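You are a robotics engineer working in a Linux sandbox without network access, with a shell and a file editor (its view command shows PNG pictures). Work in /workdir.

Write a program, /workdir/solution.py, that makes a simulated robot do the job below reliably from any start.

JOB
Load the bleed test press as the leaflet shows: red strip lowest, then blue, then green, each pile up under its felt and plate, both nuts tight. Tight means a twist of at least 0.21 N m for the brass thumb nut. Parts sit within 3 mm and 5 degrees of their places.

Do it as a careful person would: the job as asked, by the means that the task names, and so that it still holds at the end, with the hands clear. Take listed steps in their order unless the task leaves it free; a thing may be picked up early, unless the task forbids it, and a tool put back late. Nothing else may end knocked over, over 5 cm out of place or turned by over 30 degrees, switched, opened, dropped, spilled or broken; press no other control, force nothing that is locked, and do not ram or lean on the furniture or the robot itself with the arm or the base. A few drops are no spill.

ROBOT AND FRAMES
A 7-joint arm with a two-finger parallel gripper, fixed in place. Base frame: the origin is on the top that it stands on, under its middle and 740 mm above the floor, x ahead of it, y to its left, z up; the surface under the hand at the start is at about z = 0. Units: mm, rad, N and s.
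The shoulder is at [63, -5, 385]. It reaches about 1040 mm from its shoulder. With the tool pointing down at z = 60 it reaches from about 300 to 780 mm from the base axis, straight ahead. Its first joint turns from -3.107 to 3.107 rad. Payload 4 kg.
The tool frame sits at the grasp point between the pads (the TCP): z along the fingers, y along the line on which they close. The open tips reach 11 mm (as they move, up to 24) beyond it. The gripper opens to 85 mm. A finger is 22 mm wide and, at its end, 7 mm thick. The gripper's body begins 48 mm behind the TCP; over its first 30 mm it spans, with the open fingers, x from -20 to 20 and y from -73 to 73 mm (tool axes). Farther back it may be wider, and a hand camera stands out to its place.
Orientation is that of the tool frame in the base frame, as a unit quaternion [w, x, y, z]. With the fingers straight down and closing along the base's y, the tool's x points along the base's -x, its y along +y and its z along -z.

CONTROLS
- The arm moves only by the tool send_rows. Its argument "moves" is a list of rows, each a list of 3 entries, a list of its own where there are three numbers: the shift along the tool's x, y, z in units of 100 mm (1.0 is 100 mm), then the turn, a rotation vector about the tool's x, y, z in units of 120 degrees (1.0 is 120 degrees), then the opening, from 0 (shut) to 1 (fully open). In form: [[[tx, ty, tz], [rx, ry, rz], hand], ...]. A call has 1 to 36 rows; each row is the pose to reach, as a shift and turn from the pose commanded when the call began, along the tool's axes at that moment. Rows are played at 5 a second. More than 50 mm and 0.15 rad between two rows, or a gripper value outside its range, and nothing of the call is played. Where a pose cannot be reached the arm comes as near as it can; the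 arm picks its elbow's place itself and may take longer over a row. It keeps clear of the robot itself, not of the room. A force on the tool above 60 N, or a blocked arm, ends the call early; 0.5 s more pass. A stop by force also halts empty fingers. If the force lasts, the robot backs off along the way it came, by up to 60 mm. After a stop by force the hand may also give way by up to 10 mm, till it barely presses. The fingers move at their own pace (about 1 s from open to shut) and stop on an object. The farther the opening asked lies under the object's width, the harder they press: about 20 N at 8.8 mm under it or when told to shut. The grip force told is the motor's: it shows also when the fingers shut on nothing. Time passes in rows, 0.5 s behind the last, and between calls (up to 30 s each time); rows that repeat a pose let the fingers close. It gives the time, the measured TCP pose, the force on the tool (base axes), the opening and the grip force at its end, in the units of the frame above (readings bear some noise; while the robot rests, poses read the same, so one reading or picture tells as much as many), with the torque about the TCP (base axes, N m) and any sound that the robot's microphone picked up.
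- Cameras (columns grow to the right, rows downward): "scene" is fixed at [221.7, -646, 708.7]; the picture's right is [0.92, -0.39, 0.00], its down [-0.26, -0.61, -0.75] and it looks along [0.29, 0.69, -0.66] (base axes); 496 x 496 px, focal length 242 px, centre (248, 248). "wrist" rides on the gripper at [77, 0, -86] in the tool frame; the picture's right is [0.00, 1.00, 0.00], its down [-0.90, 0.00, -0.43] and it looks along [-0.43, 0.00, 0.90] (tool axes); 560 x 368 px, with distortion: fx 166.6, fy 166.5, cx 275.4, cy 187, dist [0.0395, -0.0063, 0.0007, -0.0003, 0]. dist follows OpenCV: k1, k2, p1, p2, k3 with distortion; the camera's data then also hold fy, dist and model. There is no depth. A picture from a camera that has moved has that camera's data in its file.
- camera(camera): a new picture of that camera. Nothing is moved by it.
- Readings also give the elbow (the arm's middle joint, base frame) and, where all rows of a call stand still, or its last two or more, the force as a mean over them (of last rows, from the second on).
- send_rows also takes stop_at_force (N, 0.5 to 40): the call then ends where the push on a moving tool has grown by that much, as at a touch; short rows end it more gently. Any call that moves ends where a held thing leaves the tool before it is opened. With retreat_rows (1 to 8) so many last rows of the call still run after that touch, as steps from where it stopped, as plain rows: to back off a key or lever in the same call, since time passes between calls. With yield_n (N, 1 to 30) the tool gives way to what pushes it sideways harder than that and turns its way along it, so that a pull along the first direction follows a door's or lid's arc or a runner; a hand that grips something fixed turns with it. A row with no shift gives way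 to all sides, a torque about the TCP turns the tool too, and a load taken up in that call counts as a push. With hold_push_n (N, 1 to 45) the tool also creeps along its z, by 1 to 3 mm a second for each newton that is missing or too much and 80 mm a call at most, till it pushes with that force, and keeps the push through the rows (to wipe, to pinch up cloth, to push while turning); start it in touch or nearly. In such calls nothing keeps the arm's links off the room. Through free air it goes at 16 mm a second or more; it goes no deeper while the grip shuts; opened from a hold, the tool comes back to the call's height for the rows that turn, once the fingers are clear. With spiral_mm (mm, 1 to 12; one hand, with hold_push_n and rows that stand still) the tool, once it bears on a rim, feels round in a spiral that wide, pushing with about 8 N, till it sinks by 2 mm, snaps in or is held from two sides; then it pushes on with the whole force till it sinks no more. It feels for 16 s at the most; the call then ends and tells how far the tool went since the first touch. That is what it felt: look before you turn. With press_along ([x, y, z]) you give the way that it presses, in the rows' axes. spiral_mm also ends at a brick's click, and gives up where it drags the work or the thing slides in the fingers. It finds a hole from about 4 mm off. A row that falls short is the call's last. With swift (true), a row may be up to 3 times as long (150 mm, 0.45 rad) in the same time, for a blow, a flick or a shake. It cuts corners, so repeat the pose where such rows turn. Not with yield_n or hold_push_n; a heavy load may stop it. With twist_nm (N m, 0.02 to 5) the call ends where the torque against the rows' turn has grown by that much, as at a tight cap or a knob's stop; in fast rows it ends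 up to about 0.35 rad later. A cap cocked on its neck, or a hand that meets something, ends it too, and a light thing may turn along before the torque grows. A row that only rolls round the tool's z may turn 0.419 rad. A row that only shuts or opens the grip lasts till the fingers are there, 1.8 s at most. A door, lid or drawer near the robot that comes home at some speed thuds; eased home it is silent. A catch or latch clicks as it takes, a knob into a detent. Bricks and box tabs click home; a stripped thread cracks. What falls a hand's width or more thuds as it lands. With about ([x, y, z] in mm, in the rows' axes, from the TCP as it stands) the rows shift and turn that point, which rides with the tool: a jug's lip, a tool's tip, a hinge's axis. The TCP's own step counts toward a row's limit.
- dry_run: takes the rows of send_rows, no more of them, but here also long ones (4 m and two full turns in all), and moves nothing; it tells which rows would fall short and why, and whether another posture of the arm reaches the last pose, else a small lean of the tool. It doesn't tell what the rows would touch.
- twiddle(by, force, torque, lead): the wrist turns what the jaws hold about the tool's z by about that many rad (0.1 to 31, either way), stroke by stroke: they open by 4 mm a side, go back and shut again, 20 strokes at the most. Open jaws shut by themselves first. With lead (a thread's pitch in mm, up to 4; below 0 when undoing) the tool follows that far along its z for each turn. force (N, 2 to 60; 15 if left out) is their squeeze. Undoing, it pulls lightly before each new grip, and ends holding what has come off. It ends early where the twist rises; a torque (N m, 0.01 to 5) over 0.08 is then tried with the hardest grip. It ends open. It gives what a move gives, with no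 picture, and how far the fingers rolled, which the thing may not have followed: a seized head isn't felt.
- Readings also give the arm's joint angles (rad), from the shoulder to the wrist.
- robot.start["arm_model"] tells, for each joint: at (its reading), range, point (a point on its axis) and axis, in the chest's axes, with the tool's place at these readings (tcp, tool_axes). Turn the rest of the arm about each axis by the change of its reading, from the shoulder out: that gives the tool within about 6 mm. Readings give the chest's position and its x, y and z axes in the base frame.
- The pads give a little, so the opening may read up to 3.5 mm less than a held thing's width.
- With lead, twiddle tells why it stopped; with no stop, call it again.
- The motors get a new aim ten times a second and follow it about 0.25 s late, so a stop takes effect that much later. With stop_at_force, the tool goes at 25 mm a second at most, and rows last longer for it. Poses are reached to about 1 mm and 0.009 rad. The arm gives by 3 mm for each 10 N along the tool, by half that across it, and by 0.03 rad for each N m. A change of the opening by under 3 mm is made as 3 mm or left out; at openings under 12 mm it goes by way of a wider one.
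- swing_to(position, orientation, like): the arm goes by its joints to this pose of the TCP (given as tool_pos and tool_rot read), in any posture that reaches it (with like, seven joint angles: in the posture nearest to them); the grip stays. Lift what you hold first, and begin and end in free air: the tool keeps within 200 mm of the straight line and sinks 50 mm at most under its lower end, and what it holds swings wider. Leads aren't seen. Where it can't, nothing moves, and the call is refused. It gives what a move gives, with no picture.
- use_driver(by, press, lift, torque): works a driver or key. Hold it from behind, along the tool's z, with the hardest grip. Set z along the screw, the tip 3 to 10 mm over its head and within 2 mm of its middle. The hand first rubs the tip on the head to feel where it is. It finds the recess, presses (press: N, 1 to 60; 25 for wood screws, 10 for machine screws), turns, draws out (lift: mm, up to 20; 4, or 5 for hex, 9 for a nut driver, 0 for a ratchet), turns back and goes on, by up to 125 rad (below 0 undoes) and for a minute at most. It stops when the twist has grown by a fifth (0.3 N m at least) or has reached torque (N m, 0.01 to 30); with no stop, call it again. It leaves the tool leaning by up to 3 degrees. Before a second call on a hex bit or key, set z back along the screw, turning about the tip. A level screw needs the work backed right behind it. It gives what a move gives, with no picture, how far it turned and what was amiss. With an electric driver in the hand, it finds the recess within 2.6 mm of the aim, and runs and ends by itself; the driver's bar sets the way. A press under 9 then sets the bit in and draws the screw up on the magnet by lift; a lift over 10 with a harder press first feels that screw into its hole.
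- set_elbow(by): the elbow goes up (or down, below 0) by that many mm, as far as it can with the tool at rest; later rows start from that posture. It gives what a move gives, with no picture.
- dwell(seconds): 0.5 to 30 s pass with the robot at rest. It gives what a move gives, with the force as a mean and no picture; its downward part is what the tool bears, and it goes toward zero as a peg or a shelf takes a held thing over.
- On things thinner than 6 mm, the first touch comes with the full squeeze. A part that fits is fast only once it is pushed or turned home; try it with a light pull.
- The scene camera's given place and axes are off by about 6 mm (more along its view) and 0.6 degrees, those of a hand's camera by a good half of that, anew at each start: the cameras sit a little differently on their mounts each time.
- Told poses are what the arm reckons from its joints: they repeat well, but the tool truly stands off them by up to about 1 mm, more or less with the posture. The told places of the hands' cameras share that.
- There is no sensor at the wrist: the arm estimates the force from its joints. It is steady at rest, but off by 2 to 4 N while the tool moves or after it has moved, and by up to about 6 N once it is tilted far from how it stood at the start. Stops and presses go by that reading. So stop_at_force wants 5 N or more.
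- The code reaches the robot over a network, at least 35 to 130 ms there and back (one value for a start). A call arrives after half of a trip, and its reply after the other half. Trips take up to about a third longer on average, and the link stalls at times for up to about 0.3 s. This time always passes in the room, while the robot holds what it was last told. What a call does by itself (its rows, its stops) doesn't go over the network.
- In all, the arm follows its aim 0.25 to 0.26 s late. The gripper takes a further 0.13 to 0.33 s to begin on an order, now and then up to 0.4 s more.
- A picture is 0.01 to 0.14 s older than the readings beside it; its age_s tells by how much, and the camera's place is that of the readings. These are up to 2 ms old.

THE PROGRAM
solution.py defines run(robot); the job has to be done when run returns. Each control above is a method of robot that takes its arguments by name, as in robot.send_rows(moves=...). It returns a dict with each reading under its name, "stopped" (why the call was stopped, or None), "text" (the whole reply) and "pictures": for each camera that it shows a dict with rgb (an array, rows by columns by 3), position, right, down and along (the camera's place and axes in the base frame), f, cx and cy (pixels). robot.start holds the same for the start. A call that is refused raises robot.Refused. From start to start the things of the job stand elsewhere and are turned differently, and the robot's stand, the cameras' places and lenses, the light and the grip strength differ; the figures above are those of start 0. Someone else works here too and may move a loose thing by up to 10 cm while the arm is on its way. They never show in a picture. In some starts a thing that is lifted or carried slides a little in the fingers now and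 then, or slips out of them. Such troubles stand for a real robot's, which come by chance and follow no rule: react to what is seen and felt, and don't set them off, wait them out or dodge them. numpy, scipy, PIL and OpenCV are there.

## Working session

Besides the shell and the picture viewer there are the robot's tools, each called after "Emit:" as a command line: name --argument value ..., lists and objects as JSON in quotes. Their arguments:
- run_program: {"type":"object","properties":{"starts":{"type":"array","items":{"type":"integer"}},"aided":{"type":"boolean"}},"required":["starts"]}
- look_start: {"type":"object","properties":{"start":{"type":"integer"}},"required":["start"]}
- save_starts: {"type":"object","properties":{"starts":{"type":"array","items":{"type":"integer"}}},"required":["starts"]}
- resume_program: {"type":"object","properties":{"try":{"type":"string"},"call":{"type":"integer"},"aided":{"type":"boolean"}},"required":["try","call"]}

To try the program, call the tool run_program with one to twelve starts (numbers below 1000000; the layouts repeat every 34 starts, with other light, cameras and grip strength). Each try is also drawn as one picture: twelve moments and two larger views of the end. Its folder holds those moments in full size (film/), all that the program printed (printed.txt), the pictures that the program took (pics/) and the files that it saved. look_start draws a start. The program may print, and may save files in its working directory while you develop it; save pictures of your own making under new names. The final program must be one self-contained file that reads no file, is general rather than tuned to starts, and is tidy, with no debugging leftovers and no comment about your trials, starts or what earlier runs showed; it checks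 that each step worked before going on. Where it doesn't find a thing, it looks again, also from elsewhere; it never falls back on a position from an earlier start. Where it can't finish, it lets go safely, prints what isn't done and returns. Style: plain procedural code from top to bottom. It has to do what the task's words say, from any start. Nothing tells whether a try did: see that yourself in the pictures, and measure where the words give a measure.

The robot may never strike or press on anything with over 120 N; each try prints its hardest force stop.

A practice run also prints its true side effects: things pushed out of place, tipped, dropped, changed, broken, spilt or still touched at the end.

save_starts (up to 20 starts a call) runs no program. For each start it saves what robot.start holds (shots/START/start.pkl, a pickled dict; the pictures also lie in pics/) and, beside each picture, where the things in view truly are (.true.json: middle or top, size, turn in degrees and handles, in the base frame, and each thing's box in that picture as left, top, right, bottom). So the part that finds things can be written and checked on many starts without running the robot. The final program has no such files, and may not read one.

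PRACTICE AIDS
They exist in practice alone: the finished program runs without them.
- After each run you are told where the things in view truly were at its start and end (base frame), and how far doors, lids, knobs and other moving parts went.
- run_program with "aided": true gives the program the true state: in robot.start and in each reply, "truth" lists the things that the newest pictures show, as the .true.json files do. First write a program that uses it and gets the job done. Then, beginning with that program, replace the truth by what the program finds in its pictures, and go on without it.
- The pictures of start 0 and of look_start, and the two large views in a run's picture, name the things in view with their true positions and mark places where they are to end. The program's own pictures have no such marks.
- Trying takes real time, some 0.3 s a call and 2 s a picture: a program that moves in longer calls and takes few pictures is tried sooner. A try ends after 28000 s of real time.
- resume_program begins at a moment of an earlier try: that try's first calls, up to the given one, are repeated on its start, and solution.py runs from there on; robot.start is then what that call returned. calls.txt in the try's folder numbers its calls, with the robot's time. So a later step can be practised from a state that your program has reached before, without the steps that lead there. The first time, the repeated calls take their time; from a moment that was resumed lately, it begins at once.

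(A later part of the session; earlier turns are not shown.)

```bash
cd /workdir && cat src/f_steps.py | sed -n 1,420p
```

```text
# ---------------------------------------------------------------- taking stock

def upright(point, height, swivel=0.0):
    """The tool pointing down over a point, its camera turned by swivel from straight away from the arm."""
    away = point[:2] - job.arm.points[0][:2]
    return shift(*point[:2], height) @ turn(z=np.arctan2(away[1], away[0]) + swivel) @ DOWN


def look_round(point, height):
    """Views with the camera on four sides of a point, from as near to it as the hand gets."""
    views = []
    for swivel in np.array([2.2, 0.75, -0.75, -2.2]) * (1 if job.joints[6] > 0 else -1):
        if any(travel(upright(point + part * (job.centre - point), height, swivel)) for part in (0, 0.2, 0.4, 0.6)):
            views.append(look())
    return views


def look_about():
    """Views from high over the table, beyond both ends of the press and on its free side."""
    points = [(job.press @ shift(x, y * away_from_leaflet()))[:3, 3] for x, y in ((-220, 30), (0, 180), (220, 30))]
    points.sort(key=lambda point: np.linalg.norm(point - job.tool[:3, 3]))
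    rise(220)
    return [look() for point in points if any(travel(upright(point + part * (job.centre - point), 300)) for part in (0, 0.25, 0.5))]


def find_work_area(views):
    """The point between the specimens and the plates; where they don't show, one near the hand."""
    spots = [spot(views, kind, job.tool[:3, 3], 600, KINDS[kind].rest, fixed_blocks())[0] for kind in ("green strip", "plate")]
    if min(score for score, _ in spots) < 0.25 or apart(spots[0][1], spots[1][1]) > 750:
        return job.tool[:3, 3] * 0.9
    return (spots[0][1][:3, 3] + spots[1][1][:3, 3]) / 2


def seat_camera(views):
    """Fit the hand camera's seat on the open fingers. Give a view, in the tool frame, in which only they are dark."""
    bright = np.sort([view.rgb for view in views], 0)[-2]
    fingers = Record(**{**vars(views[0]), "rgb": bright, "pose": np.eye(4), "opening": None})
    pose = best_outline([fingers], "fingers", np.eye(4), (4, 4, 7, 0, 0, 0))
    seen = fit([fingers], "fingers", pose, (3, 3, 3, 0, 0, 0.3))
    if seen.share > 0.7:
        job.eye = inv(seen.pose) @ job.eye
    return fingers


def find_press():
    """Find the press and the leaflet, and fit the hand camera's seat on the press. Give the views taken."""
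    start = job.robot.start["pictures"]
    views = [as_view(start["scene"], False), as_view(start["wrist"], True)]
    set_jaws(85)
    for _ in range(4):
        rise(320)
        job.centre = find_work_area(views)
        high = look_round(job.centre, 320)
        fingers = seat_camera(high) if len(high) > 1 else None
        for score, pose in spot(high, "press", job.centre, 260, 0, fixed_blocks(), 2) if fingers else ():
            rough = fit(high, "press", pose, (5, 5, 0, 0, 0, 3))
            if score > 0.35 and rough.share > 0.3:
                job.press, job.centre, eye = rough.pose, rough.pose[:3, 3], job.eye
                low = look_round(job.centre, 150)
                exact = fit(high + low, "press", job.press, (5, 5, 0, 0, 0, 3), (), (4, 3, 2, 1.5), fingers)
                if exact.share > 0.7:
                    job.press = exact.pose
                    job.leaflet = find_leaflet(high + low)
                    return high + low
                job.press, job.eye = None, eye
                break
        views = high + [look("scene")]
    raise RuntimeError("the press was not found")


def overlaps(pose, other, kind):
    length, width, _ = KINDS[kind].size
    x, y, _ = np.abs((inv(other) @ pose)[:3, 3])
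    return x < length / 2 + 4 and y < width / 2 + 4


def take_stock(views):
    """Note where the parts are laid out, and the boards under them."""
    wanted = STACK + ["nut", "nut"]
    for kind in sorted(set(wanted)):
        count = wanted.count(kind)
        for score, pose in spot(views, kind, job.centre, 470, KINDS[kind].rest, fixed_blocks(), count + 3):
            taken = overlaps(pose, job.press, "press") or any(overlaps(pose, part.pose, part.kind) for part in job.parts)
            if score > 0.42 and not taken and count:
                job.parts.append(Record(kind=kind, pose=pose))
                count -= 1
    job.boards = [block(part.pose, KINDS[part.kind].size[0], KINDS[part.kind].size[1] + 20, -RAILS, BOARD - RAILS)
                  for part in job.parts if KINDS[part.kind].rest]


# ---------------------------------------------------------------- looking again

def see_press(views, pose, hidden=()):
    stack = [block(pose, 142, 56, 19, job.level)] * (job.stacked > 2) + [block(pose, 92, 42, 19, job.level)] * (job.stacked > 0)
    return fit(views, "press", pose, (3, 3, 0, 0, 0, 2), stack + list(hidden))


def follow_press(view, hidden=()):
    """Follow the press, should it have shifted a little; tell whether the view shows it."""
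    seen = see_press([view], job.press, hidden)
    if seen.share > 0.5 and apart(seen.pose, job.press) + 60 * abs(yaw_of(inv(job.press) @ seen.pose)) > 1.8:
        job.press = seen.pose
    return seen.share > 0.4


def survey_press():
    """Measure the press anew from all sides, wherever it has been moved to. Give the views taken."""
    rise(175)
    set_jaws(85)
    for _ in range(3):
        views = look_round(job.centre, 175)
        seen = see_press(views, job.press)
        if seen.share > 0.6:
            job.press, job.centre = seen.pose, seen.pose[:3, 3]
            return views
        views += look_round(job.centre, 300)
        fits = [see_press(views, facing_like("press", pose, job.press)) for _, pose in spot(views, "press", job.centre, 160, 0, (), 3)]
        job.press = max(fits + [seen], key=lambda seen: seen.share).pose
        job.centre = job.press[:3, 3]
    raise RuntimeError("the press was lost from sight")


def see_part(views, kind, pose, spread):
    """Fit a part that lies within a spread of a pose."""
    spread, blocks = np.multiply(spread, [1, 1, 1, 1, 1, kind != "nut"]), post_blocks() * (kind != "nut")
    return fit(views, kind, best_outline(views, kind, pose, spread, blocks), np.minimum(spread, 3), blocks)


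def is_known(kind, pose):
    """Whether a part at this pose would be another of its kind, loose or put in before."""
    others = [part.pose for part in job.parts if part.kind == kind]
    if kind == "nut":
        return any(apart(pose, other) < 16 for other in others + [job.press @ shift(x) for x in job.nutted])
    buried = apart(pose, job.press) < 12 and pose[2, 3] < job.level - 4
    return buried or any(apart(pose, other) < 12 and abs(pose[2, 3] - other[2, 3]) < 3.5 for other in others)


def search_nut(views, point):
    """The pose of a stray nut near a point, or None. A look from close by helps to tell which way up it lies."""
    spots = [found for z in range(-12, 96, 3) for found in spot(views, "nut", point, 130, z, fixed_blocks(), 3)]
    score, pose = max(spots, key=lambda found: found[0] * (not is_known("nut", found[1])))
    if score < 0.35 or is_known("nut", pose):
        return None
    head = pose[:3, 3] + [0, 0, KINDS["nut"].size[2]]
    views = [view for view in views if in_sight(view, head[None], fixed_blocks())[0]]
    plan = plan_tip(shift(*head) @ shift(z=-NUT_RESTS[0]), 0, 0, False)
    set_jaws(KINDS["nut"].width + 16)
    if plan.cost < np.inf and travel(plan.path[0], plan.joints):
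        views += [look()] * 2 if move(*plan.path[1:3]) else []
        move(*plan.path[1::-1])
    return fit_nut(views, head)


def search_near(views, kind, point):
    """The pose of a stray part that lies near a point, flat or leaning, or None."""
    if kind == "nut":
        return search_nut(views, point)
    undersides = {0, 9, 18, 27} | ({job.level, job.level + 8} if np.linalg.norm(point[:2] - job.centre[:2]) < 200 else set())
    spots = [pose for z in undersides for score, pose in spot(views, kind, point, 130, z, fixed_blocks(), 3) if score > 0.15]
    fits = [see_part(views, kind, pose, (3, 3, 4, 8, 6, 3)) for pose in spots]
    fits = [seen for seen in fits if seen.merit > 0.35 and seen.pose[2, 3] > -3 and not is_known(kind, seen.pose)]
    if not fits:
        return None
    leaning = max(fits, key=lambda seen: seen.merit)
    bed = min((0, BOARD, RAILS, job.level), key=lambda z: abs(z - leaning.pose[2, 3]))
    flat = see_part(views, kind, shift(*leaning.pose[:2, 3], bed) @ turn(z=yaw_of(leaning.pose)), (2, 2, 0, 0, 0, 2))
    return flat.pose if flat.merit > max(leaning.merit - 0.15, 0.35) else leaning.pose


def search_widely(kind):
    """Look over the whole table for a stray part, and closely at the likeliest places."""
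    views = look_round(job.centre, 320) + look_about() + [look("scene")]
    spots = [found for z in (0, 17) for found in spot(views, kind, job.centre, 470, z, fixed_blocks(), 6)]
    tried = [part.pose for part in job.parts]
    for score, pose in sorted(spots, key=lambda found: -found[0]):
        if score > 0.15 and all(apart(pose, other) > 20 for other in tried) and len(tried) < len(job.parts) + 4:
            tried.append(pose)
            found = search_near(look_round(pose[:3, 3], 175), kind, pose[:3, 3])
            if found is not None:
                return found
    raise RuntimeError(f"a {kind} was not found")


def find_again(part, views):
    """Find a part that isn't where it was meant to be, beginning where it was last known and with views of the press."""
    point = part.pose[:3, 3]
    found = search_near(views if apart(part.pose, job.press) < 40 else look_round(point, 175), part.kind, point)
    part.pose = found if found is not None else search_widely(part.kind)


def at_seat(kind, pose, seat, within=2.1):
    off = six_of(inv(job.press @ seat) @ facing_like(kind, pose, job.press)) / DEGREES
    if KINDS[kind].holes:
        return np.hypot(*off[:2]) < 2.5 and abs(off[2]) < 4 and np.hypot(*off[3:5]) < 6
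    return np.hypot(*off[:2]) < within and abs(off[2]) < 3 and np.linalg.norm(off[3:]) < within + 1.5


def see_top(views, within):
    """The part that was put in last, with whether it is seen to lie straight or to have strayed; the posts hold a plate."""
    kind = STACK[job.stacked - 1]
    if KINDS[kind].holes:
        return Record(straight=False, strayed=False)
    seat = shift(z=job.level - KINDS[kind].size[2])
    seen = see_part(views, kind, job.press @ seat, (4, 4, 0, 0, 0, 4))
    straight = seen.merit > 0.5 and at_seat(kind, seen.pose, seat, within)
    return Record(kind=kind, pose=seen.pose, straight=straight, strayed=not straight and not 0.2 < seen.merit <= 0.5)


# ---------------------------------------------------------------- picking up

def locate(part, spread):
    """Measure where a part lies under the hand; tell whether it is there."""
    seen = see_part([look()], part.kind, part.pose, (spread, spread, 0, 0, 0, 3))
    if seen.merit > 0.3:
        part.pose = seen.pose
    return seen.merit > 0.3


def holding(part):
    """Whether the fingers still hold the part, whose pose is noted as long as they do and where they lose it."""
    part.pose = job.tool @ inv(part.grasp)
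    return abs(job.opening - KINDS[part.kind].width) < 4


def pick_up(part, seat):
    """Take up a part so that it can go to its seat in the press; tell whether that worked."""
    set_jaws(KINDS[part.kind].width + 16)
    plan = plan_move(part, seat)
    if plan.cost == np.inf or not travel(plan.path[0], plan.joints) or not locate(part, 5):
        return False
    plan = plan_move(part, seat)
    if plan.cost == np.inf or not travel(plan.path[0], plan.joints):
        return False
    if not (move(*plan.path[1:3]) and locate(part, 2)):
        move(*plan.path[1::-1])
        return False
    return take(part, part.pose @ plan.facing, plan)


def take(part, pose, plan):
    """From just over a part at a pose, shut the fingers on it and lift it; tell whether that worked."""
    spec, path = KINDS[part.kind], pick_path(pose, plan.grasp, plan.sidestep)
    settle(path[2], 0.6)
    # The tips move forward as the jaws shut, so the open ones first feel whether there is room for that.
    growth = shift(z=tip_reach(spec.width) - tip_reach(job.opening) + 0.8)
    if not feel_to(path[3] @ growth, 2, 7):
        path[3] = path[3] @ shift(z=min((inv(path[3] @ growth) @ job.tool)[2, 3], 0))
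    settle(path[3], 0.8)
    part.grasp = centred(inv(pose) @ job.tool)
    if tip_height(part.kind, part.grasp) < spec.size[2] + 16 * (part.kind == "bar") - 1.8:
        set_jaws(spec.width - 10 if spec.width > 20 else 0)
        if holding(part):
            part.home = part.home if part.home is not None else part.pose
            job.held = part
            return (move(*path[2::-1], step=20) or move(path[0])) and holding(part)
        set_jaws(spec.width + 16)
    move(*path[2::-1])
    return False


def measure_hold(view, part):
    """Note the grasp that the picture shows, since a part may slide and tip in the fingers."""
    kind, pose = part.kind, job.tool @ inv(part.grasp)
    loose = fit([view], kind, best_outline([view], kind, shift(z=-2) @ pose, (5, 0, 4, 3, 6, 0)), (3, 0.4, 3, 3, 4, 0.4))
    sunk = fit([view], kind, best_outline([view], kind, shift(z=-2) @ pose, (0, 0, 3, 1, 1.5, 0)), (0.6, 0.4, 2, 1, 1.5, 0.4))
    seen = loose if loose.share > max(sunk.share + 0.18, 0.5) and loose.pose[2, 3] < pose[2, 3] + 2.5 else sunk
    if seen.share > 0.35:
        part.grasp = centred(inv(seen.pose) @ job.tool)


def set_down(part, plan):
    """Lay the held part down as planned, or else on the table under the hand."""
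    path, job.held = plan.path, None
    if plan.cost == np.inf or not travel(path[0], plan.joints, load_balls(part.kind, part.grasp)):
        path = pick_path(shift(*part.pose[:2, 3]) @ turn(z=yaw_of(part.pose)), part.grasp, 0)
    if holding(part) and feel_to(path[1], 5, 8) and move(path[2]):
        feel_to(shift(z=0.5) @ path[3], 2, 6)
    holding(part)
    set_jaws(KINDS[part.kind].width + 12)
    move(*[pose for pose in path[2::-1] if pose[2, 3] > job.tool[2, 3] - 1] or [job.tool])


def let_go():
    """Lay a part that is still held back where it came from, and lift the hand."""
    part, job.held = job.held, None
    if part is not None and holding(part):
        rise(TRAVEL_Z + 10)
        set_down(part, plan_pick(Record(kind=part.kind, pose=part.home), part.grasp))
    rise()


def tip_up(nut):
    """Carry a fallen nut to a free spot, and tip it towards upright by up to a quarter turn where the hand has room to lean."""
    axis = nut.pose[:3, 2]
    tilt = min(NUT_RESTS, key=lambda tilt: abs(np.radians(tilt) - np.arccos(axis[2])))
    lying = shift(*nut.pose[:3, 3] + NUT_RESTS[0] * axis) @ shift(z=-NUT_RESTS[tilt]) @ turn(z=np.arctan2(axis[1], axis[0]))
    set_jaws(KINDS["nut"].width + 16)
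    for by in (min(tilt, 90), 0):
        plan = plan_tip(lying, tilt, by, tilt < 180)
        if plan.cost < np.inf:
            if travel(plan.path[0], plan.joints) and move(*plan.path[1:3]) and take(nut, lying @ plan.facing, plan):
                nut.grasp = shift(z=NUT_RESTS[tilt - by]) @ turn(y=np.radians(-by)) @ shift(z=-NUT_RESTS[tilt]) @ nut.grasp
                set_down(nut, plan_free_spot(nut.grasp, tilt - by))
            return


# ---------------------------------------------------------------- putting in

def work_down(part, place, height, step, aside):
    """Lower a held part over its place to a height, trying a little to each side where it catches on the posts.

    Give the place over which it got there, or None.
    """
    for x, y in ((0, 0), (1, 0), (-1, 0), (0, 1), (0, -1)):
        tried = place @ shift(x * aside, y * aside)
        over = tried @ shift(z=height - place[2, 3]) @ part.grasp
        if x or y:
            move(shift(z=3) @ job.tool)
            settle(shift(z=job.tool[2, 3] - over[2, 3]) @ over, 0.2)
        if feel_to(over, step, 6):
            return tried
        if not holding(part):
            break
    return None


def lower_onto_posts(part, place):
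    """Thread a held part's holes over the posts and lower it to its place; tell whether it got there."""
    above = shift(z=POST_TOP + 8 - place[2, 3]) @ place @ part.grasp
    move(above, step=10)
    settle(above, 0.2)
    place = work_down(part, place, POST_TOP - 7, 1, 1.6)
    if place is not None and part.kind != "nut":
        place = work_down(part, place, place[2, 3] + 7, 3, 1.0)
    if place is not None:
        move(shift(z=-2 if part.kind == "nut" else 0.5) @ place @ part.grasp, step=1.1, stop_at_force=6.5)
    return place is not None


def lower_between_posts(part, place):
    """Lower a held strip or felt till it, or the finger tips, are just over its bed; tell whether it got there."""
    lowest = shift(z=0.8 - min(tip_height(part.kind, part.grasp), 0)) @ place @ part.grasp
    move(shift(z=POST_TOP + 10 - place[2, 3]) @ place @ part.grasp)
    if not feel_to(shift(z=7) @ lowest, 5, 8):
        return False
    settle(shift(z=7) @ lowest)
    move(lowest, step=1, stop_at_force=7)
    return True


def put_in(part, seat):
    """Bring the held part to its seat in the press and let go; tell whether that worked."""
    kind = part.kind
    for _ in range(5):
        plan, planned = plan_place(kind, seat, part.grasp), part.grasp
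        if plan.cost == np.inf or not travel(plan.path[0], plan.joints, load_balls(kind, planned)) or not holding(part):
            return False
        view = look()
        measure_hold(view, part)
        shown = follow_press(view, [part_block(kind, job.tool @ inv(part.grasp), 3)])
        top = see_top([view], 4.5 if shown else 3)
        if not (part.checked or top.straight or shown and not top.strayed):
            part.checked = True
            return False
        if abs(six_of(inv(planned) @ part.grasp)[4]) > np.radians(4):
            continue
        place = job.press @ plan.seat
        above = place_path(place, part.grasp)[1]
        if not move(above):
            return False
        there = lower_onto_posts(part, place) if KINDS[kind].holes else lower_between_posts(part, place)
        if not holding(part):
            return False
        if there:
            job.held = None
            set_jaws(KINDS[kind].width + 12)
        move(shift(z=above[2, 3] - job.tool[2, 3]) @ job.tool, step=30 if there else 8)
        if there:
            return True
    return False


def lies_right(part, seat):
    """Look whether a strip or felt has come to lie on its seat; the posts see to that for the other parts."""
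    if KINDS[part.kind].holes:
        return True
    seen = see_part([look()], part.kind, job.press @ seat, (3, 3, 0, 0, 0, 3))
    return seen.merit > 0.35 and at_seat(part.kind, seen.pose, seat)


def choose(kind, seat):
    """Of the parts of a kind, the one that is easiest to take."""
    parts = [part for part in job.parts if part.kind == kind]
    if not parts:
        return Record(kind=kind, pose=search_widely(kind))
    part = min(parts, key=lambda part: plan_move(part, seat).cost) if parts[1:] else parts[0]
    job.parts = [other for other in job.parts if other is not part]
    return part


def bring(part, seat):
    """Get a part to its seat in the press, finding it again whenever it has been moved or has slipped away."""
    part.home, part.checked = None, False
    for _ in range(12):
        if part.kind == "nut" and part.pose[2, 2] < 0.9:
            tip_up(part)
        elif pick_up(part, seat) and put_in(part, seat) and lies_right(part, seat):
            return
        let_go()
        views = survey_press()
        find_again(part, views)
        if at_seat(part.kind, part.pose, seat):
            return
        if apart(part.pose, job.press) < 90:
            part.checked = False
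            continue
        top = see_top(views, 2.4)
        if top.strayed:
            job.stacked, job.level = job.stacked - 1, job.level - KINDS[top.kind].size[2]
            stack(top)
```

```bash
cd /workdir && sed -n 420,520p src/f_steps.py; cat src/e_plan.py
```

```text
            stack(top)
    raise RuntimeError(f"a {part.kind} could not be put in")


def stack(part):
    bring(part, shift(z=job.level))
    job.stacked, job.level = job.stacked + 1, job.level + KINDS[part.kind].size[2]


# ---------------------------------------------------------------- the nuts

def nut_hold(x):
    """The tool's pose around the nut on a post, in the press's frame. A stroke from there keeps the fingers clear of the bar's rib."""
    side = facing_like("press", job.press, upright((job.press @ shift(x))[:3, 3], 0))
    return shift(x, 0, job.level + 6.5 + tip_reach(28)) @ inv(job.press) @ side @ turn(z=STROKE / 2) @ DOWN


def roll(angle, lead=0.0, wait=0):
    """Roll the tool about its own axis, following a thread's lead, after so many rows at rest."""
    angles = np.r_[np.zeros(wait), np.linspace(0, angle, int(abs(angle) / 0.3) + 2)[1:]]
    play([np.array([0, 0, lead * angle / (2 * np.pi), 0, 0, angle]) for angle in angles])


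def grip_nut(x):
    """Shut the fingers on the nut on a post. Unless they are around it already, look first where the press stands."""
    hold = job.nutted[x]
    for attempt in range(4):
        if attempt:
            survey_press()
        if distance(job.tool, job.press @ hold) > 3:
            rise()
            set_jaws(38)
            seen = travel(job.press @ shift(z=40) @ hold) and (follow_press(look()) or attempt > 0)
            if not (seen and feel_to(job.press @ hold, 4, 8)):
                continue
        settle(job.press @ hold, 0.8)
        set_jaws(0)
        if abs(job.opening - KINDS["nut"].width) < 4 and distance(job.tool, job.press @ hold) < 3:
            return
        set_jaws(38)
    raise RuntimeError("a nut could not be gripped on its post")


def run_down(x):
    """Turn a nut down its post, stroke by stroke, till it is close over the bar."""
    for _ in range(int(THREAD / PITCH * 2 * np.pi / STROKE)):
        grip_nut(x)
        roll(STROKE, PITCH)
        job.jaws = 38
        roll(-STROKE, wait=2)


def tighten(x, twist):
    """Give a nut a few strokes with a hard grip; tell whether it has come to stand a twist."""
    for _ in range(3):
        grip_nut(x)
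        reply = job.robot.twiddle(by=1.0, force=20, torque=twist, lead=PITCH)
        note(reply)
        job.jaws = 38
        move(job.press @ job.nutted[x])
        if "torque asked" in (reply["stopped"] or ""):
            return True
    return False


def fasten_nuts():
    """Put both nuts on, run them down and tighten them by turns, so that the bar stays level."""
    posts = (POST_X, -POST_X)
    for x in posts:
        seat = shift(x, 0, job.level + THREAD)
        bring(choose("nut", seat), seat)
        job.nutted[x] = nut_hold(x)
    for x in posts:
        run_down(x)
    for twist, rounds in TWISTS:
        tight = any(all([tighten(x, twist) for x in posts]) for _ in range(rounds))
    if not tight:
        raise RuntimeError("the nuts did not come tight")


# ---------------------------------------------------------------- the job

def run(robot):
    job.robot, job.arm = robot, read_arm_model(robot.start)
    note(robot.start)
    job.eye = inv(job.tool) @ seat_of(robot.start["pictures"]["wrist"])
    job.press = job.leaflet = job.held = None
    job.parts, job.boards, job.nutted = [], [], {}
    job.stacked, job.level = 0, KINDS["press"].size[2]
    try:
        take_stock(find_press() + look_about())
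        for kind in STACK:
            stack(choose(kind, shift(z=job.level)))
        fasten_nuts()
        print("The press is loaded and both nuts are tight.")
    except (RuntimeError, robot.Refused) as trouble:
        let_go()
        print(f"Not done: {', '.join(STACK[job.stacked:] + ['tightening the nuts'])}. Reason: {trouble}.")
    rise(220)
# ---------------------------------------------------------------- planning a part's way
# A grasp is the tool's pose in the frame of the part that it holds.

def grasp_on(part, lean, along):
    """A grasp as deep as the part's bed allows: one that lies on another part is taken no deeper than its underside."""
    spec, underside = KINDS[part.kind], part.pose[2, 3]
    tip = max(spec.tip, -1 - underside if underside < 19.5 else 0.8) + 10 * abs(np.sin(lean))
    return shift(along, 0, tip) @ turn(y=lean) @ DOWN @ shift(z=-tip_reach(spec.width))


def centred(grasp):
    """A grasp without the shift and the turns that the jaws take out."""
    return shift(grasp[0, 3], 0, grasp[2, 3]) @ turn(y=np.arctan2(-grasp[0, 2], -grasp[2, 2])) @ DOWN


def tip_height(kind, grasp):
    """How high the lowest corner of the finger tips is over the held part's underside."""
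    reach = tip_reach(KINDS[kind].width)
    return carry(grasp, np.array([(-10, 0, reach), (10, 0, reach)]))[:, 2].min()


def facings(kind):
    """The turns that leave a part the same."""
    count = 12 if kind == "nut" else 2
    return [turn(z=2 * np.pi * k / count) for k in range(count)]


def facing_like(kind, pose, other):
    return min((pose @ facing for facing in facings(kind)), key=lambda pose: abs(yaw_of(inv(other) @ pose)))


def pick_path(pose, grasp, sidestep):
    """From the height of travel down to a part, with a step along it where something overhangs."""
    aside = pose @ shift(sidestep, 0, 22)
    return [shift(z=max(TRAVEL_Z - aside[2, 3], 25)) @ aside @ grasp, shift(z=14) @ aside @ grasp,
            pose @ shift(z=22) @ grasp, pose @ grasp]


def away_from_leaflet():
    """The side of the press, as a sign along its y, that is free."""
    return -np.sign((inv(job.press) @ job.leaflet)[1, 3])


def place_path(pose, grasp):
    """From beside the press, where the camera sees both it and the held part, to the part's place."""
    above = shift(z=TRAVEL_Z - pose[2, 3]) @ pose @ grasp
    return [shift(*BESIDE * away_from_leaflet() * job.press[:3, 1]) @ above, above, pose @ grasp]


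def plan_place(kind, seat, grasp):
    seats = [seat, seat @ HALF_TURN]
    paths = [place_path(job.press @ seat, grasp) for seat in seats]
    costs, joints = rate_paths(paths, (hand_balls(KINDS[kind].width + 10), fixed_blocks() + press_blocks()))
    best = np.argmin(costs)
    return Record(cost=costs[best], path=paths[best], joints=joints[best], seat=seats[best])


def plan_pick(part, grasp, as_it_faces=False):
    at_press = apart(part.pose, job.press) < 135
    options = [(facing, sidestep) for facing in facings(part.kind)[:1 if as_it_faces else None]
               for sidestep in (0, 20, -20, 40, -40, 70, -70)
               if not (at_press and sidestep)]
    paths = [pick_path(part.pose @ facing, grasp, sidestep) for facing, sidestep in options]
    hand = hand_balls(KINDS[part.kind].width + 16)
    costs, joints = rate_paths(paths, (hand, fixed_blocks() + press_blocks() + loose_blocks(part)),
                               (hand[hand[:, 3] > 10], [block(shift(), 4000, 4000, -100, 0)]),
                               (load_balls(part.kind, grasp), fixed_blocks() + post_blocks() * (not at_press)))
    costs += [abs(sidestep) / 20 for _, sidestep in options]
    best = np.argmin(costs)
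    facing, sidestep = options[best]
    return Record(cost=costs[best], path=paths[best], joints=joints[best], facing=facing, sidestep=sidestep, grasp=grasp)


def plan_tip(pose, tilt, by, as_it_faces=True):
    """The way to take a nut that lies with a tilt, its axis along the pose's x, so that it can be tipped up by so many degrees.

    The hand leans by half of that, and holds the head where the finger tips clear the table before and after.
    """
    off_middle = 0.7 * (NUT_RESTS[tilt] - NUT_RESTS[tilt - by])
    hold = shift(z=NUT_RESTS[tilt]) @ turn(y=np.radians(by / 2)) @ shift(off_middle, 0, tip_reach(28) - 3)
    plans = [plan_pick(Record(kind="nut", pose=pose), hold @ facing @ DOWN, as_it_faces) for facing in (np.eye(4), HALF_TURN)]
    return min(plans, key=lambda plan: plan.cost)


def plan_free_spot(grasp, tilt):
    """The way to set a nut down with a tilt on the free side of the press, where it can be taken and tipped again."""
    spots = [job.press @ shift(x, y * away_from_leaflet()) @ facing
             for x in (-70, 0, 70) for y in (140, 195, 250) for facing in facings("nut")]
    plans = [plan_pick(Record(kind="nut", pose=spot), grasp, True) for spot in spots]
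    costs = [plan.cost + (plan.cost < np.inf and plan_tip(spot, tilt, min(tilt, 90)).cost) for plan, spot in zip(plans, spots)]
    return plans[np.argmin(costs)]


def plan_move(part, seat):
    """The way to take a part so that it can go to its seat, leaning the hand no more than the arm needs."""
    alongs = {"plate": (0, 15, -15, 30, -30), "bar": (0, 12, -12), "nut": (0,)}.get(part.kind, (0, 12, -12, 24, -24))
    holds = sorted((0.6 * abs(lean) + 0.4 * abs(along), lean, along) for lean in range(-44, 45, 4) for along in alongs)
    best = Record(cost=np.inf)
    for effort, lean, along in holds:
        if effort > best.cost - 3:
            break
        plan = plan_pick(part, grasp_on(part, np.radians(lean), along))
        plan.cost += effort
        if plan.cost < best.cost:
            plan.cost += plan_place(part.kind, seat, plan.grasp).cost
            best = min(best, plan, key=lambda plan: plan.cost)
    return best
```

```bash
cd /workdir && cat src/b_arm.py src/c_move.py
```

```text
# ---------------------------------------------------------------- the arm and the room

def read_arm_model(start):
    model = start["arm_model"]
    chest = shift(*start["chest position"])
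    chest[:3, :3] = np.transpose(start["chest axes"])
    tool = shift(*model["tcp"])
    tool[:3, :3] = Rotation.from_matrix(np.transpose(model["tool_axes"])).as_matrix()
    axes = np.array(model["axis"]) @ chest[:3, :3].T
    return Record(at=np.array(model["at"]), limits=np.array(model["range"]), tool=chest @ tool,
                  points=carry(chest, np.array(model["point"])), axes=axes / np.linalg.norm(axes, axis=1)[:, None])


def forward(joints):
    """Tool poses, joint points and joint axes for rows of joint angles."""
    arm = job.arm
    pose = np.tile(np.eye(4), (len(joints), 1, 1))
    points, axes = [], []
    for point, axis, angle in zip(arm.points, arm.axes, (joints - arm.at).T):
        points.append(pose[:, :3, :3] @ point + pose[:, :3, 3])
        axes.append(pose[:, :3, :3] @ axis)
        link = np.tile(np.eye(4), (len(joints), 1, 1))
        link[:, :3, :3] = Rotation.from_rotvec(angle[:, None] * axis).as_matrix()
        link[:, :3, 3] = point - link[:, :3, :3] @ point
        pose = pose @ link
    return pose @ arm.tool, np.stack(points, 1), np.stack(axes, 1)


def inverse(poses, joints=None):
    """Joint angles for tool poses, and which are safely in reach.

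    They follow on from the given angles; with none given, the elbow is up and the wrist untwisted.
    """
    low, high = (job.arm.limits + np.outer([0.1, 0.1, 0.1, 0.0, 0.1, 0.1, 0.2], [1, -1])).T
    low[3], high[3] = 0.3, high[3] - 0.05
    pull, steps = np.zeros(7), 10
    if joints is None:
        wrist = poses[:, :3, 3] - 310 * poses[:, :3, 2] - job.arm.points[0]
        joints = np.tile([0.0, 0.6, 0.0, 1.7, 0.0, 0.7, 0.0], (len(poses), 1))
        joints[:, 0] = np.arctan2(wrist[:, 1], wrist[:, 0])
        joints[:, 6] = wrap(yaw_of(poses) - joints[:, 0])
        pull[[2, 4]], steps = (0.5, 0.15), 22
    for step in range(steps):
        joints = np.clip(joints, low, high)
        tool, points, axes = forward(joints)
        error = np.c_[(poses[:, :3, 3] - tool[:, :3, 3]) / 300,
                      Rotation.from_matrix(poses[:, :3, :3] @ np.swapaxes(tool[:, :3, :3], 1, 2)).as_rotvec()]
        gain = np.concatenate([np.cross(axes, tool[:, None, :3, 3] - points) / 300, axes], 2)
        drift = -pull * joints * (step < 14)
        error -= np.einsum("nij,ni->nj", gain, drift)
        damped = np.swapaxes(gain, 1, 2) @ gain + 0.003 * np.eye(6)
        change = drift + (gain @ np.linalg.solve(damped, error[..., None]))[..., 0]
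        joints = joints + np.clip(change, -0.4, 0.4)
    return joints, np.linalg.norm(error, axis=1) < 0.003


def tip_reach(opening):
    """How far the finger tips stand out beyond the TCP."""
    return np.interp(opening, [0, 12.5, 28.5, 40.6, 56.6, 68.2, 85], [24.1, 24.4, 23.8, 22.5, 19.7, 16.8, 10.9])


def hand_balls(opening):
    """The hand as balls (x, y, z, radius) in the tool frame."""
    tip, half = tip_reach(opening), opening / 2
    side = [(x, half + 3.5, tip - back, 4) for x in (-7, 0, 7) for back in (4, 13, 22, 31)]
    side += [(0, half + 14, tip - 48, 16), (0, half + 25, tip - 55, 14), (0, half / 2 + 43, -55, 16),
             (0, 57, -70, 17), (0, 20, -68, 20), (-46, 10, -100, 20), (58, 25, -175, 25)]
    middle = [(0, 0, -68, 20), (84, 0, -101, 24), (55, 0, -115, 20), (0, 0, -112, 41), (0, 0, -155, 47),
              (0, 0, -205, 47), (0, 0, -255, 47)]
    return np.vstack([side, np.array(side) * [1, -1, 1, 1], middle])


def load_balls(kind, grasp):
    """A held part as balls in the tool frame."""
    length, width, _ = KINDS[kind].size
    rim = [(x * (length / 2 - 3), y * (width / 2 - 3), 3) for x in np.linspace(-1, 1, 9) for y in (-1, 0, 1)]
    return np.c_[carry(inv(grasp), np.array(rim)), np.ones(len(rim))]


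def block(pose, length, width, low, high):
    return pose @ shift(z=(low + high) / 2), np.array([length, width, high - low]) / 2


def fixed_blocks():
    """The robot's stand and the leaflet."""
    blocks = [block(shift(20, 46), 206, 348, 68, 102), block(shift(60), 90, 90, 100, 430),
              block(shift(-47, 167), 60, 60, 100, 1500)]
    blocks += [block(turn(z=k * np.pi / 6), 212, 58, 0, 70) for k in range(6)]
    if job.leaflet is not None:
        blocks.append(block(job.leaflet @ turn(x=-LEAFLET_LEAN) @ shift(y=60), 460, 130, 0, 305))
    return blocks


def post_blocks():
    return [block(job.press @ shift(x), 9, 9, 0, POST_TOP) for x in (-POST_X, POST_X)]


def press_blocks():
    """The press with what lies in it."""
    if job.press is None:
        return []
    nuts = [block(job.press @ shift(x), 28, 28, 0, POST_TOP + 2) for x in job.nutted]
    rib = [block(job.press, 58, 14, 0, job.level + 16)] if job.stacked == len(STACK) else []
    return [block(job.press, 160, 85, 0, 12), block(job.press, 144, 56, 0, job.level - 19)] + post_blocks() + nuts + rib


def part_block(kind, pose, margin=0.0):
    length, width, height = KINDS[kind].size
    return block(pose, length + 2 * margin, width + 2 * margin, 0, height + 16 * (kind == "bar"))


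def loose_blocks(part):
    """The other parts that still lie about and, for a part that lies lower than they, the boards."""
    return [part_block(other.kind, other.pose) for other in job.parts if other is not part] + job.boards * bool(part.pose[2, 3] < 5)


def gaps(centres, radii, blocks):
    """For each row of balls, the least distance to the blocks."""
    least = np.full(len(centres), np.inf)
    for pose, half in blocks:
        out = np.abs(carry(inv(pose), centres)) - half
        distance = np.linalg.norm(np.maximum(out, 0), axis=-1) + np.minimum(out.max(-1), 0)
        least = np.minimum(least, (distance - radii).min(-1))
    return least


def clearance(joints, balls, blocks):
    """For each posture, the least distance of the arm, the hand and its load from the room."""
    tool, points, _ = forward(joints)
    links = [points[:, a] + part * (points[:, b] - points[:, a])
             for a, b, parts in ((1, 3, (0.4, 0.6, 0.8)), (3, 5, (0, 0.25, 0.5, 0.75, 1))) for part in parts]
    return np.minimum(gaps(np.stack(links, 1), 48, blocks), gaps(carry(tool, balls[:, :3]), balls[:, 3], blocks))


def rate_paths(paths, *pairs):
    """A cost for each path of tool poses (infinite where it can't be taken) and the posture at its start.

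    Each pair gives balls in the tool frame and the blocks of which they have to keep clear.
    """
    paths = np.array(paths)
    first, able = inverse(paths[:, 0])
    joints, least, strain = first, np.full(len(paths), np.inf), np.zeros(len(paths))
    for k in range(paths.shape[1]):
        following, reached = inverse(paths[:, k], joints)
        able &= reached
        between = np.linspace(joints, following, 4)[1:, able].reshape(-1, 7)
        for balls, blocks in pairs if able.any() else ():
            least[able] = np.minimum(least[able], clearance(between, balls, blocks).reshape(3, -1).min(0))
        joints = following
        strain = np.maximum(strain, np.abs(joints[:, [2, 4, 6]]) ** 2 @ [3.0, 1.0, 1.0]
                            + 40 * np.maximum(0.6 - joints[:, 3], 0) + 60 * np.maximum(joints[:, 3] - 2.4, 0))
    return np.where(able & (least > 1.5), strain + 1.5 * np.maximum(12 - least, 0), np.inf), first


# ---------------------------------------------------------------- moving

def note(reply):
    """Keep the readings of a reply; tell whether its call ran to the end."""
    job.tool = shift(*reply["tool_pos"])
    job.tool[:3, :3] = Rotation.from_quat(np.roll(reply["tool_rot"], -1)).as_matrix()
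    job.joints = np.array(reply["joint angles"])
    job.opening = reply["opening"]
    return not reply["stopped"]


def play(sixes, **options):
    rows = [[list(six[:3] / 100), list(six[3:] / np.radians(120)), job.jaws / 85] for six in sixes]
    return note(job.robot.send_rows(moves=rows, **options))


def set_jaws(opening):
    job.jaws = min(opening, 85)
    play(np.zeros((3, 6)))


def move(*poses, step=30, **options):
    """Go in straight lines through tool poses; tell whether the last was reached."""
    sixes = [np.zeros(6)]
    for pose in poses:
        six = six_of(inv(job.tool) @ pose)
        change = six - sixes[-1]
        count = max(np.linalg.norm(change[:3]) / step, np.linalg.norm(change[3:]) / 0.1, 1)
        sixes += list(np.linspace(sixes[-1], six, int(np.ceil(count)) + 1)[1:])
    if len(sixes) > 37:
        return move(*poses, step=1.3 * step, **options)
    return play(sixes[1:], **options) and distance(job.tool, poses[-1]) < 5


def feel_to(pose, step, force):
    """Go gently down to a tool pose; tell whether it was reached. A touch counts when it comes twice at one place."""
    left, opening = np.inf, job.opening
    for extra in (0, 3, 3, 3):
        if extra:
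            move(shift(z=2) @ job.tool)
        if move(pose, step=step, stop_at_force=force + extra):
            return True
        before, left = left, distance(job.tool, pose)
        if left > before - 1.2 or job.opening < opening - 3:
            break
    return False


def settle(pose, within=0.3):
    """Work off what the arm has fallen short of a pose."""
    for _ in range(4):
        error = six_of(inv(job.tool) @ pose)
        if apart(job.tool, pose) + 30 * np.linalg.norm(error[3:]) < within + 0.1 and abs(error[2]) < 0.7:
            return
        move(pose)


def rise(height=TRAVEL_Z + 25):
    if job.tool[2, 3] < height:
        move(shift(z=height - job.tool[2, 3]) @ job.tool)


def travel(pose, joints=None, load=NO_LOAD):
    """Swing through free air to a tool pose, by way of a higher one where the direct swing comes too near to something."""
    balls = np.vstack([hand_balls(job.opening), load])
    blocks = fixed_blocks() + press_blocks() + [block(shift(), 4000, 4000, 0, 70)]
    if joints is None:
        (joints,), (able,) = inverse(pose[None])
        if not able or clearance(joints[None], balls, blocks)[0] < 5:
            return False
    halfway = (job.joints + joints) / 2
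    vias = np.repeat(forward(halfway[None])[0], 6, 0)
    middle = (job.tool[:3, 3] + pose[:3, 3]) / 2
    inward = [*(job.centre[:2] - middle[:2]), 0]
    vias[:, :3, 3] = [middle + np.multiply(part, inward) + [0, 0, up] for up in (20, 90, 180) for part in (0, 0.6)]
    routes = [[]] + [[(via, posture)] for via, posture, able in zip(vias, *inverse(vias, np.tile(halfway, (6, 1)))) if able]
    enough = min(20, clearance(np.array([job.joints, joints]), balls, blocks).min() - 2)

    def room(route):
        postures = np.array([job.joints] + [posture for _, posture in route] + [joints])
        return min(enough, clearance(np.linspace(postures[:-1], postures[1:], 24).reshape(-1, 7), balls, blocks).min())

    for target, posture in max(routes, key=room) + [(pose, joints)]:
        quaternion = np.roll(Rotation.from_matrix(target[:3, :3]).as_quat(), 1)
        try:
            done = note(job.robot.swing_to(position=list(target[:3, 3]), orientation=list(quaternion), like=list(posture)))
        except job.robot.Refused:
            done = move(target)
        if not done:
            return False
    return distance(job.tool, pose) < 8
```

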